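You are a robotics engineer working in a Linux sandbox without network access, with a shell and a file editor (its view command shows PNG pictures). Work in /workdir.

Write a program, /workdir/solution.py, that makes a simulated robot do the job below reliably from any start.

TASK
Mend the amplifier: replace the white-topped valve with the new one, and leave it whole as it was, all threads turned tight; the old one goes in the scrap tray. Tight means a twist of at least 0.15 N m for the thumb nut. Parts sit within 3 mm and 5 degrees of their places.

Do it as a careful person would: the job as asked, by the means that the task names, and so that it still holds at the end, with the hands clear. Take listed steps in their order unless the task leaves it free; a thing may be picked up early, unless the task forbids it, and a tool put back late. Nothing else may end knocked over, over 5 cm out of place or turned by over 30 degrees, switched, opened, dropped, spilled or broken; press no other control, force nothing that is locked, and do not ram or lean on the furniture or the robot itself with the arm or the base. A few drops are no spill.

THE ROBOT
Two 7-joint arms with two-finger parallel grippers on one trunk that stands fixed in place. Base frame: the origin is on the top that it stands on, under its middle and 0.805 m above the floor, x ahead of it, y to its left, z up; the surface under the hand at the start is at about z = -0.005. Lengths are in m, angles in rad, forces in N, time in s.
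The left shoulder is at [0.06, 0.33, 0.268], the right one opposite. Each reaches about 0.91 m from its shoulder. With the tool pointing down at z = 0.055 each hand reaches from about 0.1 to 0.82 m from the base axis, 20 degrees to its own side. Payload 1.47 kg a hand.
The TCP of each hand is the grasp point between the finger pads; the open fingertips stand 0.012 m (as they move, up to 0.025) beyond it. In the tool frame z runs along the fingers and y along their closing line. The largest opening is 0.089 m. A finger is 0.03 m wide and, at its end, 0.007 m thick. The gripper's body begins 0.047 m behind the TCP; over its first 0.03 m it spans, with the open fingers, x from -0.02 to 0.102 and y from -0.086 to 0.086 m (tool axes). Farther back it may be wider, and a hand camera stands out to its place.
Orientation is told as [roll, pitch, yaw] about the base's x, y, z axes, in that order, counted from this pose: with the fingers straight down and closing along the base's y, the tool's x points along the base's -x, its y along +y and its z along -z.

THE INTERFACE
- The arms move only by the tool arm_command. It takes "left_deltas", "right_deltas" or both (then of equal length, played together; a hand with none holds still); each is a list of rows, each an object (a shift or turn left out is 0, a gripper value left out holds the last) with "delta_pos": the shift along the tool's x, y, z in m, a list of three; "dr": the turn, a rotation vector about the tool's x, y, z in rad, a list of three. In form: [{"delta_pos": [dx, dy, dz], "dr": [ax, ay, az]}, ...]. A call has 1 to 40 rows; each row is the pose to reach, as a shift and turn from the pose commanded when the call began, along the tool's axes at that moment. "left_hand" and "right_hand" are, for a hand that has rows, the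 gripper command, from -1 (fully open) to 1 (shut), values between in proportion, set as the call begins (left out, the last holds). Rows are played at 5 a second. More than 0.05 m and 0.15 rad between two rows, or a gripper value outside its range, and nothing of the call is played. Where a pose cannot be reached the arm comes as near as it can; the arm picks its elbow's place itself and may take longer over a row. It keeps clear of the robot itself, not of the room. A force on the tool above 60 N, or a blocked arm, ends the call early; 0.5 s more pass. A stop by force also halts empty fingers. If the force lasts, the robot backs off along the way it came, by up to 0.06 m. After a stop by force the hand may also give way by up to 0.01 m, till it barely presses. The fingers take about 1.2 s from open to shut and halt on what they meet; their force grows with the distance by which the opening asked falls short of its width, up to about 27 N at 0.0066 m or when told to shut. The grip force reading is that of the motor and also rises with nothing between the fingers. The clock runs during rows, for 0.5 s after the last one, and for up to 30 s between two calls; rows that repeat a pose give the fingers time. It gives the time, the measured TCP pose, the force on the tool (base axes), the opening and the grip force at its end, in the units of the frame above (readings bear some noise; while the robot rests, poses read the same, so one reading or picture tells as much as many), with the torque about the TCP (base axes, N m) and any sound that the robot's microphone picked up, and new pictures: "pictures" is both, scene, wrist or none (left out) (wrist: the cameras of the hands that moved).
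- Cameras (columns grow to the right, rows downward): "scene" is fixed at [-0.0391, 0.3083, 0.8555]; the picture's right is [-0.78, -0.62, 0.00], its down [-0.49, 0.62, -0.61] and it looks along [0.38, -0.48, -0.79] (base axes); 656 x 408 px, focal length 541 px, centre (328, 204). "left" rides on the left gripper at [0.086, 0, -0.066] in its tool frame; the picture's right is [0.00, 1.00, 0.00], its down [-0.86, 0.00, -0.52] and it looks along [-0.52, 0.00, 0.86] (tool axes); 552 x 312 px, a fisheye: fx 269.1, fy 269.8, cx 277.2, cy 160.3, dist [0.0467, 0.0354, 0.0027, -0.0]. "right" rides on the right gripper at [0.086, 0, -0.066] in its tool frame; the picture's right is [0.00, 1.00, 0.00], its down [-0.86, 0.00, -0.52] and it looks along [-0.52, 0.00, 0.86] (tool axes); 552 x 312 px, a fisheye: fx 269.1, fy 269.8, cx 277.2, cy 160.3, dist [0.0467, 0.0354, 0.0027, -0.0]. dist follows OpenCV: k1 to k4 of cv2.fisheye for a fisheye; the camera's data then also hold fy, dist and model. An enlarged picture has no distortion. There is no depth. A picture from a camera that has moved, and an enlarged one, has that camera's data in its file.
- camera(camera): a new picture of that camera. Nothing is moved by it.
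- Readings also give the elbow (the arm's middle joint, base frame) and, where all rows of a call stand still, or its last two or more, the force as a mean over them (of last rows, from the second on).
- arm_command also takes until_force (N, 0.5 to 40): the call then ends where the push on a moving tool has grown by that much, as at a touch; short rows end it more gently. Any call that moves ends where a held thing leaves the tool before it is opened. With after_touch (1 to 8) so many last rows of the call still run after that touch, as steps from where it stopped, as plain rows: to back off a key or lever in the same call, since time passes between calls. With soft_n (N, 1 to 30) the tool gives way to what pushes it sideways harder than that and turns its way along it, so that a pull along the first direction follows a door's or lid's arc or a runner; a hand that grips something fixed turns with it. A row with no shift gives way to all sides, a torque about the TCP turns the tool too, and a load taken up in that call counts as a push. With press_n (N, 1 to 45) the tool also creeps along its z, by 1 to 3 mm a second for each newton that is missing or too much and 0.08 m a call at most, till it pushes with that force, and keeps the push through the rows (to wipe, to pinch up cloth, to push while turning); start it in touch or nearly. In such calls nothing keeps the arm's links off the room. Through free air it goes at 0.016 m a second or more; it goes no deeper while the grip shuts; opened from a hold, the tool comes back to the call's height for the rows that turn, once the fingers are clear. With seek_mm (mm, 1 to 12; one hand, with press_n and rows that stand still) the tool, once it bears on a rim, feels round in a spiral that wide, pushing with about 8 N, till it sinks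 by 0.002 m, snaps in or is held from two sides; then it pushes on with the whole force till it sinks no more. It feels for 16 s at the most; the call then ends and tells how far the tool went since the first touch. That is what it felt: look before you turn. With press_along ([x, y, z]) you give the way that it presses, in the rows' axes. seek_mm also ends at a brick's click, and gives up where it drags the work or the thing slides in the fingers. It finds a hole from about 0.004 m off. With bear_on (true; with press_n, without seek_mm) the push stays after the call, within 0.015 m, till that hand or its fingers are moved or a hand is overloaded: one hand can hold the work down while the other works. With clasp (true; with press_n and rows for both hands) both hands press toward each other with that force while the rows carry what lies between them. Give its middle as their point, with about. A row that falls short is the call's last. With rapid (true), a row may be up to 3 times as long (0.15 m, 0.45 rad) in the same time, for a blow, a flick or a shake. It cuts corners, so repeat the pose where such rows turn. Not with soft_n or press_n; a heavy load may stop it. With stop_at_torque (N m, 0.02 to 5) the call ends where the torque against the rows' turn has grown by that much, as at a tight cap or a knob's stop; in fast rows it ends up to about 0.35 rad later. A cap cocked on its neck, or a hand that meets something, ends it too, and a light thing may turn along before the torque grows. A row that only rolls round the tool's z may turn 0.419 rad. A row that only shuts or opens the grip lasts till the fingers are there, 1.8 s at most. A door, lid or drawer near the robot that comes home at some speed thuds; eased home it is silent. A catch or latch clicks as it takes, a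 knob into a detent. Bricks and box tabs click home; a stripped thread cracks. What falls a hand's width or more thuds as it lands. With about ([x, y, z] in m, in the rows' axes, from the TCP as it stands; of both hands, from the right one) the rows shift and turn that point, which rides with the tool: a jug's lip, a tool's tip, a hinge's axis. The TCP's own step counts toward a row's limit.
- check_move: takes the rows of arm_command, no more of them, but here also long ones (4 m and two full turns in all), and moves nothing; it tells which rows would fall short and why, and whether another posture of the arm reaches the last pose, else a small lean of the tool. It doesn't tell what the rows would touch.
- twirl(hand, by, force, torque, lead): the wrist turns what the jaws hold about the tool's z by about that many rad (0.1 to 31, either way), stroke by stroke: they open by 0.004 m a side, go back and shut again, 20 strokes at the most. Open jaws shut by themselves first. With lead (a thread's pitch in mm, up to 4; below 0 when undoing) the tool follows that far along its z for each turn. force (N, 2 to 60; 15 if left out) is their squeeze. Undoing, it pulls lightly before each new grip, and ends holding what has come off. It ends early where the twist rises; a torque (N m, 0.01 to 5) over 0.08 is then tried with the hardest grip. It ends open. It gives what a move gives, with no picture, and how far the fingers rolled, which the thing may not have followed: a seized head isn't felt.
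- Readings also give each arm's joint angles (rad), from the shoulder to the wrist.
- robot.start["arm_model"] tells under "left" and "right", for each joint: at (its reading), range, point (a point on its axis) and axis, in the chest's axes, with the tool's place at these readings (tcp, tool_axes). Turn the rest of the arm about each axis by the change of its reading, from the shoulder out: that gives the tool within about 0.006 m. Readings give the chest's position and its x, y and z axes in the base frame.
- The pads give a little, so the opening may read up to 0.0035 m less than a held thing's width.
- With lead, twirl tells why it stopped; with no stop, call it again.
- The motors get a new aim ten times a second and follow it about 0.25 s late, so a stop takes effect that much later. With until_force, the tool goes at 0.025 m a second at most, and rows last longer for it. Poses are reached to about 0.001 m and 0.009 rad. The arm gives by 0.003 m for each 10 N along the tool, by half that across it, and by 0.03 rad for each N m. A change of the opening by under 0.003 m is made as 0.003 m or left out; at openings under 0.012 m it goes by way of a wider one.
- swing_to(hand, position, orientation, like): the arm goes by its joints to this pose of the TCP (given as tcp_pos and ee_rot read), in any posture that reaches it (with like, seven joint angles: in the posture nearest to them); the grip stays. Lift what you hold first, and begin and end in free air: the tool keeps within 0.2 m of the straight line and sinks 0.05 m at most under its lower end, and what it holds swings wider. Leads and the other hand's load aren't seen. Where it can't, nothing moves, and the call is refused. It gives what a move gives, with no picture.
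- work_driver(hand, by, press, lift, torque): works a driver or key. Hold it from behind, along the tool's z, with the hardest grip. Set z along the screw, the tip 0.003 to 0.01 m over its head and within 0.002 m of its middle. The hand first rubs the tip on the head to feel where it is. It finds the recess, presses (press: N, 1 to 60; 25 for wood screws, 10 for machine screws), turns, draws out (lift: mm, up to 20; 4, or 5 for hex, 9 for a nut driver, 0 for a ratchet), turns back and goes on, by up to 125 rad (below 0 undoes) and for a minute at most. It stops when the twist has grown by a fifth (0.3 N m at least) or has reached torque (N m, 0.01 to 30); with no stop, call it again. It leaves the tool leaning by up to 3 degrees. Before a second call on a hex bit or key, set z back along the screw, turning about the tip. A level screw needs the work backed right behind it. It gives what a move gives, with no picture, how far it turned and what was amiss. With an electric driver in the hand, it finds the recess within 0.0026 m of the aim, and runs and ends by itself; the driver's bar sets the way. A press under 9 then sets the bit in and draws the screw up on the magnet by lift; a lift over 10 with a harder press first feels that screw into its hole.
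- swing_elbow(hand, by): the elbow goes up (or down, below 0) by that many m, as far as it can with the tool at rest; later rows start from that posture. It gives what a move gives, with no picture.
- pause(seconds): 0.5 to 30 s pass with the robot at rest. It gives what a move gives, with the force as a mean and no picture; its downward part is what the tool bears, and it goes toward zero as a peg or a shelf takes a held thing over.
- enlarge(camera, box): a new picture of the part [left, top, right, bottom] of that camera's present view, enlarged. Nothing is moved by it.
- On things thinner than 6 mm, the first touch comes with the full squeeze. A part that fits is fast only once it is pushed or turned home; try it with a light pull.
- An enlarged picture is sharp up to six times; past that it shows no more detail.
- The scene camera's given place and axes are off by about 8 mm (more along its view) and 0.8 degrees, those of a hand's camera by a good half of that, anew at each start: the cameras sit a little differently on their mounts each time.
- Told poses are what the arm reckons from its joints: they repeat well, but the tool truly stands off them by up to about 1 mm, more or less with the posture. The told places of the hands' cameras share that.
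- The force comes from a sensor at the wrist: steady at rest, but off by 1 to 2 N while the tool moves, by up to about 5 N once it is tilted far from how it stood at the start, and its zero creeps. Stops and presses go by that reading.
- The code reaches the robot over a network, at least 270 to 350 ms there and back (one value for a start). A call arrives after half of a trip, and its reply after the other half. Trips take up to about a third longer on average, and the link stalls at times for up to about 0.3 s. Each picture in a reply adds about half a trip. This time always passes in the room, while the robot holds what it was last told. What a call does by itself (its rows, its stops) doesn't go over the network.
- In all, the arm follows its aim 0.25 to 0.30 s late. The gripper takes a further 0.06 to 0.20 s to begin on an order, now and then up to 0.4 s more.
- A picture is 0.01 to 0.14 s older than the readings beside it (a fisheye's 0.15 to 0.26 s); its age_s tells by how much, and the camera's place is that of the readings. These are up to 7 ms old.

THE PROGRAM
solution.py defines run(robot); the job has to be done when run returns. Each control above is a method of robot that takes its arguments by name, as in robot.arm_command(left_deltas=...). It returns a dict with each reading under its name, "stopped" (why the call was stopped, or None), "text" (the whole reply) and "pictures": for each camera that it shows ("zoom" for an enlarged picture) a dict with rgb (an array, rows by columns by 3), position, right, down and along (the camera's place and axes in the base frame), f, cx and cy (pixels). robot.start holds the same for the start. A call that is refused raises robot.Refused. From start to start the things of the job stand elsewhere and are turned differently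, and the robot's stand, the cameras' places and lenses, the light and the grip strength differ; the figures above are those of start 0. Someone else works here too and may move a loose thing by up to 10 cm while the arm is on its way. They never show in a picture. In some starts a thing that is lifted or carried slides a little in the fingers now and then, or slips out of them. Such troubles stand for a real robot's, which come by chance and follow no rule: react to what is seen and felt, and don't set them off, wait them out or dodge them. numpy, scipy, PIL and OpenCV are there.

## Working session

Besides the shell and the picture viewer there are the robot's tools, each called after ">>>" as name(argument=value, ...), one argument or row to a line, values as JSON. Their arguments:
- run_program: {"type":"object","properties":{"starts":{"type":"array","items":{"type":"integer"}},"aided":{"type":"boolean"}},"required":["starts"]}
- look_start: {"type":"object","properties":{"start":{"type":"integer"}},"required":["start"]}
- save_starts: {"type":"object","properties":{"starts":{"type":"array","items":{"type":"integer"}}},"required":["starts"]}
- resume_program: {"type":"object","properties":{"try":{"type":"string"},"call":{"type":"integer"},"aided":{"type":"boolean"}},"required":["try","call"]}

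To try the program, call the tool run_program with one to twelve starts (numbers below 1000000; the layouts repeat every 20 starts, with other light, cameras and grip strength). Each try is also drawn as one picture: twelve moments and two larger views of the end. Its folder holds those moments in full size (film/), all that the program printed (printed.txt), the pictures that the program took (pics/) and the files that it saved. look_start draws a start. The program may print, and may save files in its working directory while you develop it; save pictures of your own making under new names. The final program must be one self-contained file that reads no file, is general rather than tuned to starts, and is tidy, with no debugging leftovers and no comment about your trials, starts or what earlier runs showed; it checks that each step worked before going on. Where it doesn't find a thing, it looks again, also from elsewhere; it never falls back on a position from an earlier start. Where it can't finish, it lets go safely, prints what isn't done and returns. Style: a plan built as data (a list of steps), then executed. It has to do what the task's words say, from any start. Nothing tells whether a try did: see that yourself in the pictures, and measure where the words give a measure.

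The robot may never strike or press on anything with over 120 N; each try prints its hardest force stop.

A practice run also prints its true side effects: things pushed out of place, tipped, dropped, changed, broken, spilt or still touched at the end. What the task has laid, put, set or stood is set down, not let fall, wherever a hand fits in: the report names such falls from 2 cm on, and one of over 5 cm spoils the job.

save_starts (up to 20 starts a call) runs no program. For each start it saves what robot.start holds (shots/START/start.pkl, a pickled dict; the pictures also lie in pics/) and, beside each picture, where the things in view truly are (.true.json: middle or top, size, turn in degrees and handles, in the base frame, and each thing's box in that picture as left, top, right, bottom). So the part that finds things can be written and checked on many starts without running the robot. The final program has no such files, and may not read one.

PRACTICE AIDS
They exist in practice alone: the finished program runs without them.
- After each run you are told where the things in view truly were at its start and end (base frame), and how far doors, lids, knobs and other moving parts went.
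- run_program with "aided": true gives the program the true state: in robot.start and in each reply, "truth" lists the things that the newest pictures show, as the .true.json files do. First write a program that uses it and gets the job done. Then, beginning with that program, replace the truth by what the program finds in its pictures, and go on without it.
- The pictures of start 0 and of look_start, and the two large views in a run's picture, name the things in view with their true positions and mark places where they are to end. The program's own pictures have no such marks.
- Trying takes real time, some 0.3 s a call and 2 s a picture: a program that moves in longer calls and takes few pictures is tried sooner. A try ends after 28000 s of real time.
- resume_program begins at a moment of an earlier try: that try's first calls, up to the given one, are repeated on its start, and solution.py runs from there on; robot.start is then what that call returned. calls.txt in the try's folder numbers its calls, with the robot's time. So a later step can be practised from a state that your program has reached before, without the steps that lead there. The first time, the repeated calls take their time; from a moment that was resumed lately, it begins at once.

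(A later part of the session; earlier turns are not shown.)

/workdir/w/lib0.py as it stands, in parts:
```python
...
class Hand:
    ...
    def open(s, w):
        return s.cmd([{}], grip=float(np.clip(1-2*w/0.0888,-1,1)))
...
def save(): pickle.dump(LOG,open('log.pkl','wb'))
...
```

```bash
cd /workdir && sed -n 1040,1088p solution.py; sed -n 1420,1614p solution.py; cat > /tmp/mont.py <<'E'
import sys
from PIL import Image, ImageDraw
d=sys.argv[1]; out=sys.argv[2]; names=sys.argv[3:]
W,H=400,280; cols=4
rows=(len(names)+cols-1)//cols
im=Image.new('RGB',(W*cols,H*rows))
for i,n in enumerate(names):
    p=Image.open(f'{d}/pics/{n}_zoom.png').convert('RGB'); p.thumbnail((W,H))
    im.paste(p,((i%cols)*W,(i//cols)*H))
    ImageDraw.Draw(im).text(((i%cols)*W+3,(i//cols)*H+3),n,fill=(255,255,0))
im.save(out)
E
python3 /tmp/mont.py runs/056_start417 /tmp/m417.png 348 351 353 358 371 377 378 382 394 405 415 421 438 453 482 659 661 663 665 667
```

```text
                if apart(part.lying, self.arm.aim) > 0.12:
                    self.overlook(part.lying)
                if not self.confirm(part):
                    self.search(part)

    def confirm(self, part):
        """A close look at whether a thing still lies where it was."""
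        pose = self.eye.see(part.shape, part.lying, 0.012, 0.15, 0.003, loose=True)
        part.lost = pose is None
        if not part.lost:
            part.lying = pose
        return not part.lost

    def holds(self, part):
        return (0.004 if part.rough else part.width - 0.004) < self.arm.width < part.width + 0.002

    def seize(self, part, pose, grasp, opening=None, sink=0.0):
        """Comes down on a part and shuts the fingers. With sink, they feel for what it lies on."""
        self.arm.grip(opening or part.width + PLAY)
        part.lost = True
        require(not self.arm.feel(shift(z=0.004) @ grasp, 5, 0.004), 'the fingers met something')
        if self.arm.feel(shift(z=-sink) @ grasp, 3, 0.001):
            self.arm.lift(HOVER)
        elif not part.rough:
            self.arm.settle(grasp)
        self.arm.grip(0)
        require(self.holds(part), f'the fingers did not get hold of the {part.name}')
        self.held = inv(grasp) @ pose

    def carry(self, part):
        """Notes that a part has come free and is in the hand."""
        require(self.holds(part), f'the fingers slipped off the {part.name}')
        self.load, part.lying, part.lost = part, self.arm.tool @ self.held, False

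    def take(self, part, grasp, opening):
        """Picks a thing up from where it lies, after a last look from close by."""
        hold = inv(part.lying) @ grasp
        self.travel(shift(z=PEEK) @ grasp, opening + (0 if part.rough else 0.02))
        require(part.rough or self.confirm(part), f'the {part.name} is not where it was')
        grasp = part.lying @ hold
        self.arm.move(shift(z=0.035) @ grasp)
        self.seize(part, part.lying, grasp, opening, 0.008 if part.rough or part.shape is VALVE else 0)
        self.carry(part)
        if part.rough:
            ends = [part.lying @ shift(y=y) for y in (-STUD_Y, STUD_Y)]
            low, high = sorted(ends, key=lambda end: end[2, 3])
            self.arm.feel(level(low, high[2, 3]) @ inv(low) @ self.arm.aim, 12)
        require(not self.arm.lower(-0.025, 12, step=0.005), f'the {part.name} is caught')

        require(not nut.lost, f'the {name} did not stay on its stud')
        nut.lying = None

    def tighten_nut(self, name):
        nut, arm = self.parts[name], self.arm
        left = self.grip_nut(nut, STROKE)
        while True:
            arm.play([arm.aim] * 4 + [shift(z=-0.001) @ arm.aim], 0)
            if arm.roll(-2 * STROKE, -LEAD, step=0.41 if left > 0.002 else 0.15, stop_at_torque=0.1):
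                break
            left -= LEAD
            require(left > -0.002, f'the {name} does not take the thread')
            arm.roll(2 * STROKE, 0.001, nut.width + 0.01)
        if arm.polar(arm.aim)[3] < -0.9:
            arm.roll(np.pi, 0, nut.width + 0.01)
            arm.grip(0)
        twists = [0, 0]
        while min(twists[-2:]) < TIGHT and len(twists) < 28:
            arm.roll(-0.06, 0)
            twists.append(arm.torque[2])
        require(sorted(twists)[-2] >= 0.8 * TIGHT, f'the {name} does not come tight')
        arm.grip(nut.width + PLAY)
        top = self.sight_nut_on_stud(nut, arm.polar(arm.aim)[3])
        require(top[2, 3] - self.amp[2, 3] < NUT_TOP + 0.002, f'the {name} is tight short of its seat')

    # ---- valves

    def socket(self):
        """The frame of a valve that is home in the socket, its z towards the front."""
        place = self.amp @ shift(0, self.socket_y, SOCKET_TOP - FOOT)
        return place @ turn(z=0.25 - QUARTER) @ turn(x=QUARTER)

    def find_old_valve(self):
        self.survey()
        view = self.eye.look(self.amp @ shift(z=0.1), 0.02, 0.06)
        whiteness = [view.colour(self.amp @ shift(0, y, 0.1), 0.006).min() for y in SOCKETS_Y]
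        require(max(whiteness) > 1.5 * np.median(whiteness), 'no valve has a white top')
        self.socket_y = SOCKETS_Y[int(np.argmax(whiteness))]

    def clear_bay(self):
        """Puts back whatever has come to lie where the valves are to wait."""
        self.take_stock()
        for part, pose in self.places(part for part in self.parts.values() if part.seat is not None):
            if not part.lost and clearance(pose, part.footprint, [(self.amp, BAY)]) < -0.005:
                self.pick_up(part)
                self.park()

    def hold_amplifier(self):
        """Presses on the chassis in front of the right stud, the right hand leaning out of the way."""
        tip = self.amp @ shift(-0.026, -0.108, CHASSIS_TOP) @ turn(0, 0.12, 0.15)
        touch = tip @ turn(x=0.35) @ turn(z=QUARTER) @ FLIP @ shift(-0.013, 0, -FINGERTIP)
        near = touch @ shift(z=-0.12)
        self.helper.travel(shift(z=0.12) @ near, 0, width=0)
        self.helper.swing(self.helper.aim, flare=1.5)
        self.helper.travel(near, self.amp[2, 3] + LOOKOUT)
        self.helper.aim = self.helper.tool
        require(not self.helper.feel(shift(z=0.006) @ touch, 6, 0.005), 'the right hand met something')
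        require(self.helper.lower(0.012, 3, step=0.0005), 'the chassis was not felt')
        require(not all(self.helper.press(force, bear_on=True) for force in (18, 14, 10)),
                'the right hand does not bear on the chassis')

    def pull_old_valve(self):
        """Pulls the valve with a leaning hand and lays it down, to be carried on with an upright one."""
        valve = self.parts['old valve']
        if valve.lying is None:
            self.clear_bay()
            self.survey()
            grasp = valve_grasp(self.socket())
            self.travel(shift(z=0.055) @ grasp, valve.width + 0.01)
            self.hold_amplifier()
            self.seize(valve, self.socket(), grasp, valve.width + 0.01)
            require(not self.arm.lower(-0.025, 40, step=0.0015), 'the old valve is stuck')
            self.carry(valve)
            self.arm.lift(0.11)
            self.park_helper()
            self.park()

    def lay_in_tray(self, tray):
        """Lays the valve that is held in the tray: flat, or one end first if the reach is long."""
        hand = hand_balls(self.load.width + PLAY)
        for _ in range(3):
            if tray.lost:
                self.find(tray)
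            options, blocks = [], self.obstacles(self.load)
            for droop, bearing in product(spread(0.4, 0.2), spread(np.pi, 0.35)):
                rise = TRAY_FLOOR - TRAY_RIM + VALVE_RADIUS + 0.036 * abs(np.sin(droop))
                valve = tray.lying @ shift(z=rise) @ turn(z=bearing) @ turn(x=droop)
                tool = valve @ inv(self.held)
                reach, _, _, wrist = self.arm.polar(tool @ shift(z=-WRIST))[:4]
                drawback = 0.1 * abs(droop) + max(0, reach - FARTHEST) + 0.005 * abs(wrist + 0.9)
                options.append((min(clearance(tool, hand, blocks), 0.005) * 10 - drawback, tool, valve))
            tool, valve = self.choose(options)
            self.travel(shift(z=0.06) @ tool)
            if self.confirm(tray):
                return self.set_down(valve, 0.025)
        raise Setback('the scrap tray does not stay where it is seen')

    def is_scrapped(self, valve, tray):
        self.find(valve)
        return apart(valve.lying, tray.lying) < 0.045

    def scrap_old_valve(self):
        valve, tray = self.parts['old valve'], self.parts['scrap tray']
        self.find(tray)
        if not self.is_scrapped(valve, tray):
            self.pick_up(valve)
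            self.lay_in_tray(tray)
            require(self.is_scrapped(valve, tray), 'the old valve is not in the tray')

    def lay_new_valve_ready(self):
        """Lays the new valve along the free end of the mat, where the hand has room to lean."""
        valve = self.parts['new valve']
        self.clear_bay()
        for _ in range(3):
            self.pick_up(valve)
            self.park()
            if abs(heading(inv(self.amp) @ valve.lying)) < 0.1 and self.room_to_take(valve, valve.lying) > 0:
                return
        raise Setback('the hand has no room to lean')

    def plug_new_valve(self):
        valve, arm = self.parts['new valve'], self.arm
        if valve.lost:
            self.lay_new_valve_ready()
        self.survey()
        socket = self.socket()
        over = shift(z=PIN_LENGTH + 0.004) @ socket
        self.take(valve, valve_grasp(valve.lying), valve.width + PLAY)
        self.travel(shift(z=0.012) @ over @ inv(self.held))
        self.check_hold()
        arm.settle(over @ inv(self.held), apply(self.held, [(0, FOOT - PIN_LENGTH, 0)]))
        arm.lower(0.007, 3, step=0.0005)
        upright = arm.tool
        arm.press(13)
        if upright[2, 3] - arm.tool[2, 3] < 0.001:
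            arm.press(13, seek_mm=3)
        require(upright[2, 3] - arm.tool[2, 3] > 0.001, 'the pins do not find the socket')
        for force in (22, 32, 44):
            arm.move(at_height(upright, arm.aim[2, 3]))
            arm.press(force)
            pose = self.eye.see(VALVE, socket, 0.009, 0.03, gripped=True)
            if pose is not None and pose[2, 3] < socket[2, 3] + 0.0015:
                arm.settle(at_height(upright, arm.aim[2, 3] + force * GIVE))
                arm.grip(valve.width + 0.01)
                self.load = valve.lying = None
                return arm.back_off(0.06)
        raise Setback('the new valve does not go home')


PLAN = [
    ('move the right hand aside', Job.park_helper),
    ('find the amplifier and calibrate the camera', Job.calibrate),
    ('undo the left nut', Job.undo_nut, 'left nut'),
    ('undo the right nut', Job.undo_nut, 'right nut'),
    ('take the cage off', Job.take_off, 'cage'),
    ('take the bar off', Job.take_off, 'bar'),
    ('find the white-topped valve', Job.find_old_valve),
    ('pull the old valve', Job.pull_old_valve),
    ('put the old valve in the scrap tray', Job.scrap_old_valve),
    ('lay the new valve ready', Job.lay_new_valve_ready),
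    ('plug the new valve in', Job.plug_new_valve),
    ('put the bar on', Job.put_on, 'bar'),
    ('put the cage on', Job.put_on, 'cage'),
    ('set the right nut on', Job.start_nut, 'right nut'),
    ('tighten the right nut', Job.tighten_nut, 'right nut'),
    ('set the left nut on', Job.start_nut, 'left nut'),
    ('tighten the left nut', Job.tighten_nut, 'left nut'),
    ('see that the old valve is still in the tray', Job.scrap_old_valve),
    ('take the hands clear', Job.withdraw),
]
ATTEMPTS = 5


def attempt(robot, aim, *actions):
    """Runs actions in turn; tells whether all of them went as meant."""
    try:
        for action in actions:
            action()
    except (Setback, robot.Refused) as trouble:
        print(f'Setback while trying to {aim}: {trouble}')
        return False
    return True


def run(robot):
    job = Job(robot)
    for number, (aim, step, *things) in enumerate(PLAN):
        action = partial(step, job, *things)
        tries = [[action]] + [[job.recover, action]] * (ATTEMPTS - 1)
        if not any(attempt(robot, aim, *actions) for actions in tries):
            attempt(robot, 'free the hands', job.recover)
            attempt(robot, 'take the hands clear', job.withdraw)
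            print('Not done:', '; '.join(entry[0] for entry in PLAN[number:]))
            return
    print('The amplifier is mended and the old valve is in the scrap tray.')
```

View /tmp/m417.png

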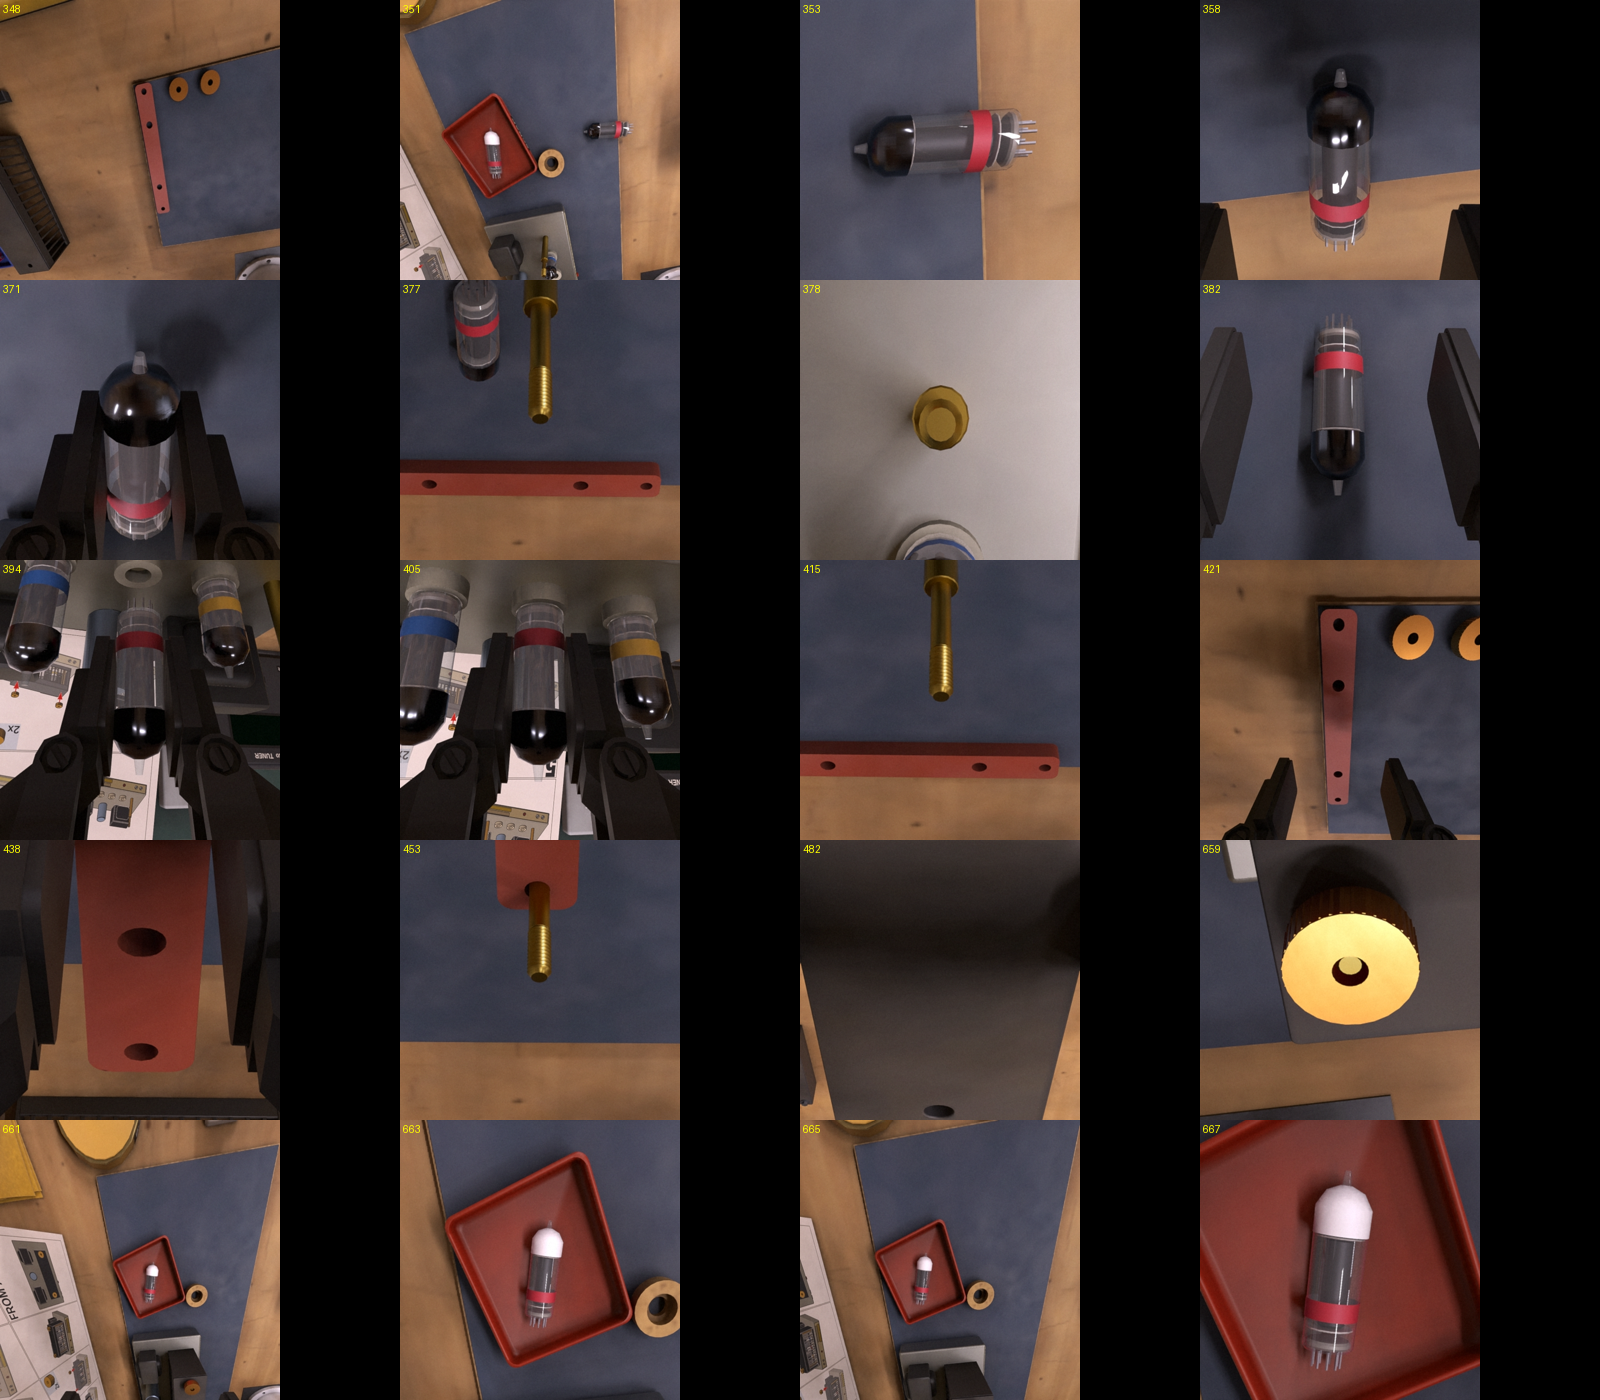

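```bash
cd /workdir && python3 /tmp/mont.py runs/056_start417 /tmp/m417b.png 281 292 293 294 300 310 311 312; ls runs/056_start413/pics | grep png | awk -F_ '$1>470' | tr '\n' ' '; grep -n "^TIGHT" solution.py; python3 /tmp/mont.py runs/056_start413 /tmp/m413.png $(ls runs/056_start413/pics | grep zoom.png | awk -F_ '$1>500 && $1<570 {print $1}' | head -20)
```

```text
476_zoom.png 477_zoom.png 479_zoom.png 481_zoom.png 482_zoom.png 487_zoom.png 502_zoom.png 503_zoom.png 504_zoom.png 505_zoom.png 510_zoom.png 526_zoom.png 527_zoom.png 535_zoom.png 546_zoom.png 548_zoom.png 549_zoom.png 551_zoom.png 590_zoom.png 594_zoom.png 595_zoom.png 601_zoom.png 612_zoom.png 613_zoom.png 618_zoom.png 624_zoom.png 626_zoom.png 627_zoom.png 629_zoom.png 684_zoom.png 686_zoom.png 687_zoom.png 688_zoom.png 690_zoom.png 691_zoom.png 692_zoom.png 772:TIGHT = 0.24                                # N m, with a margin over the 0.15 asked
```

View /tmp/m417b.png

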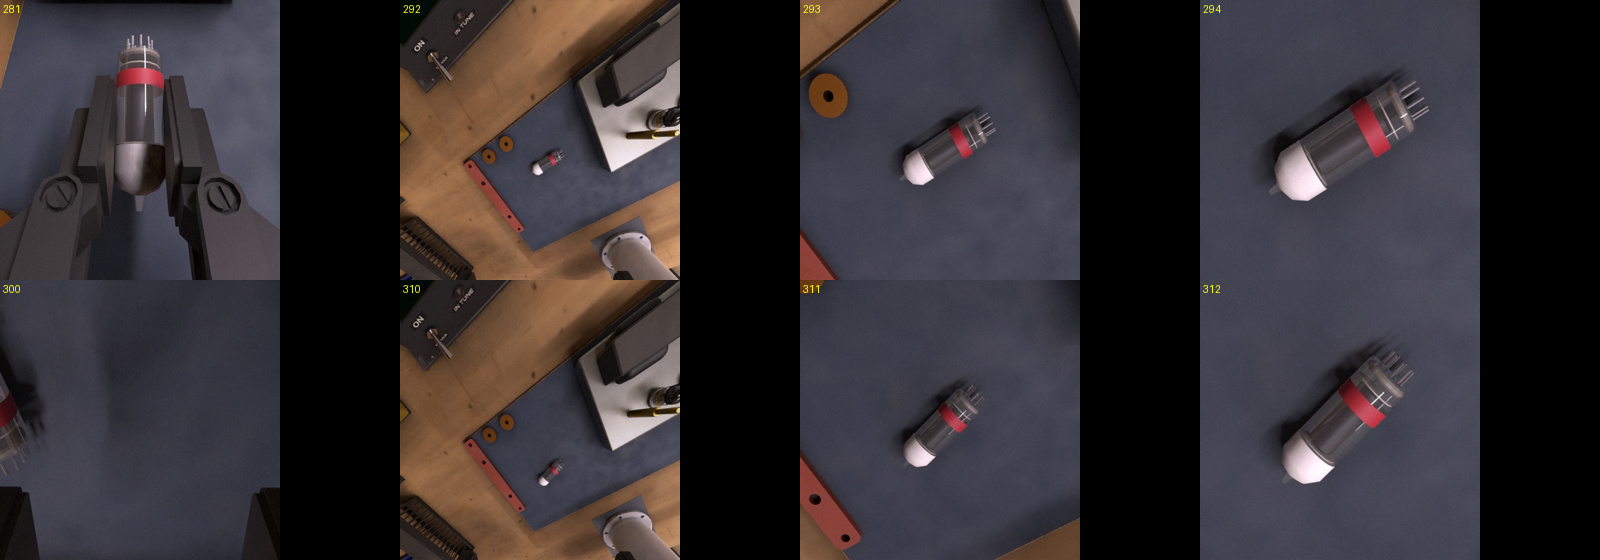

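View /tmp/m413.png

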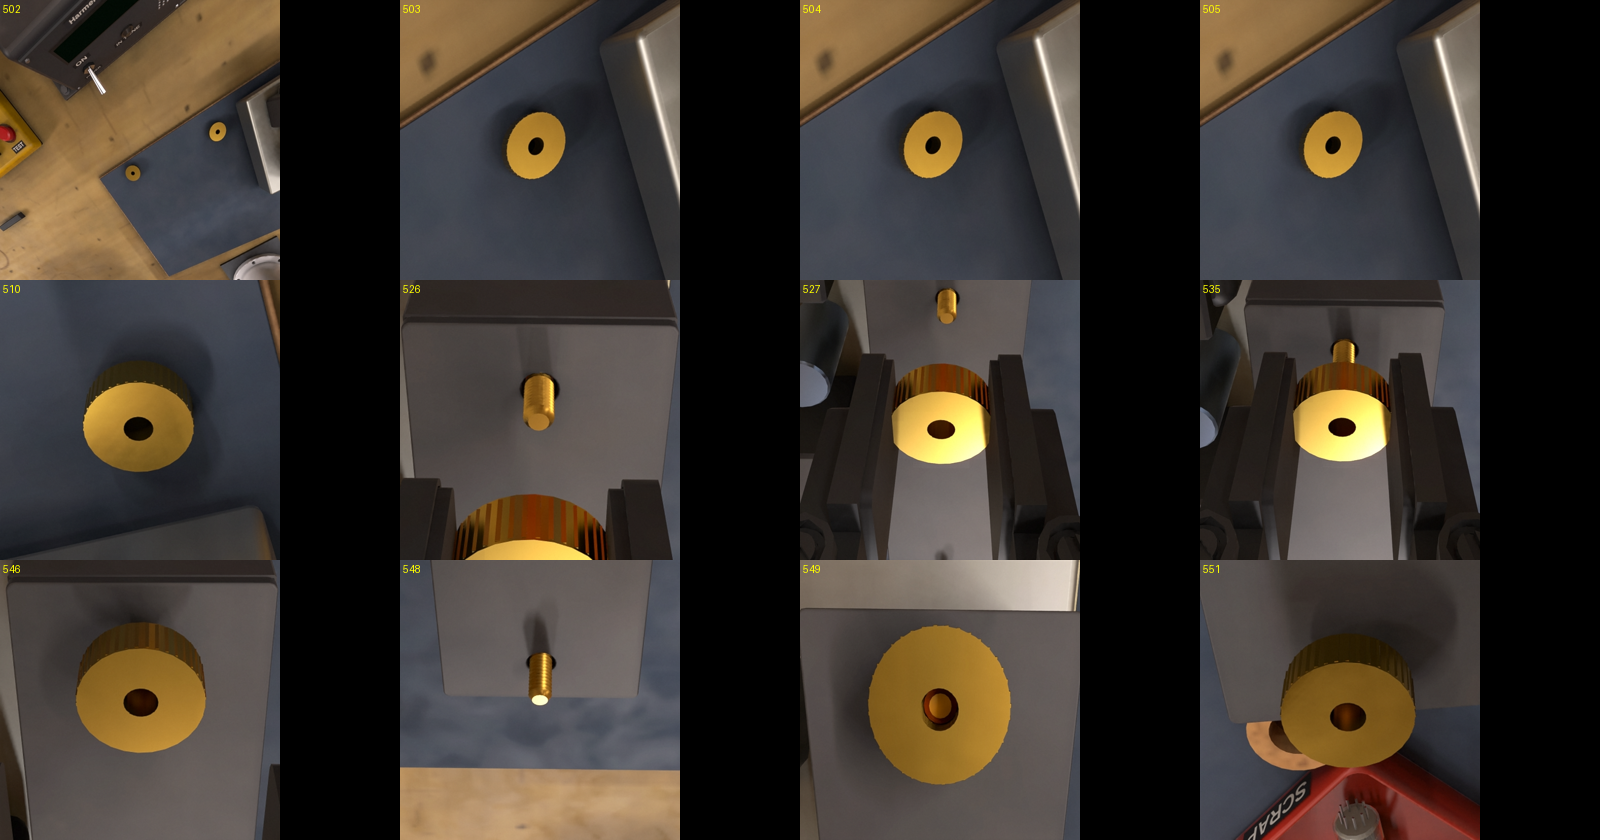

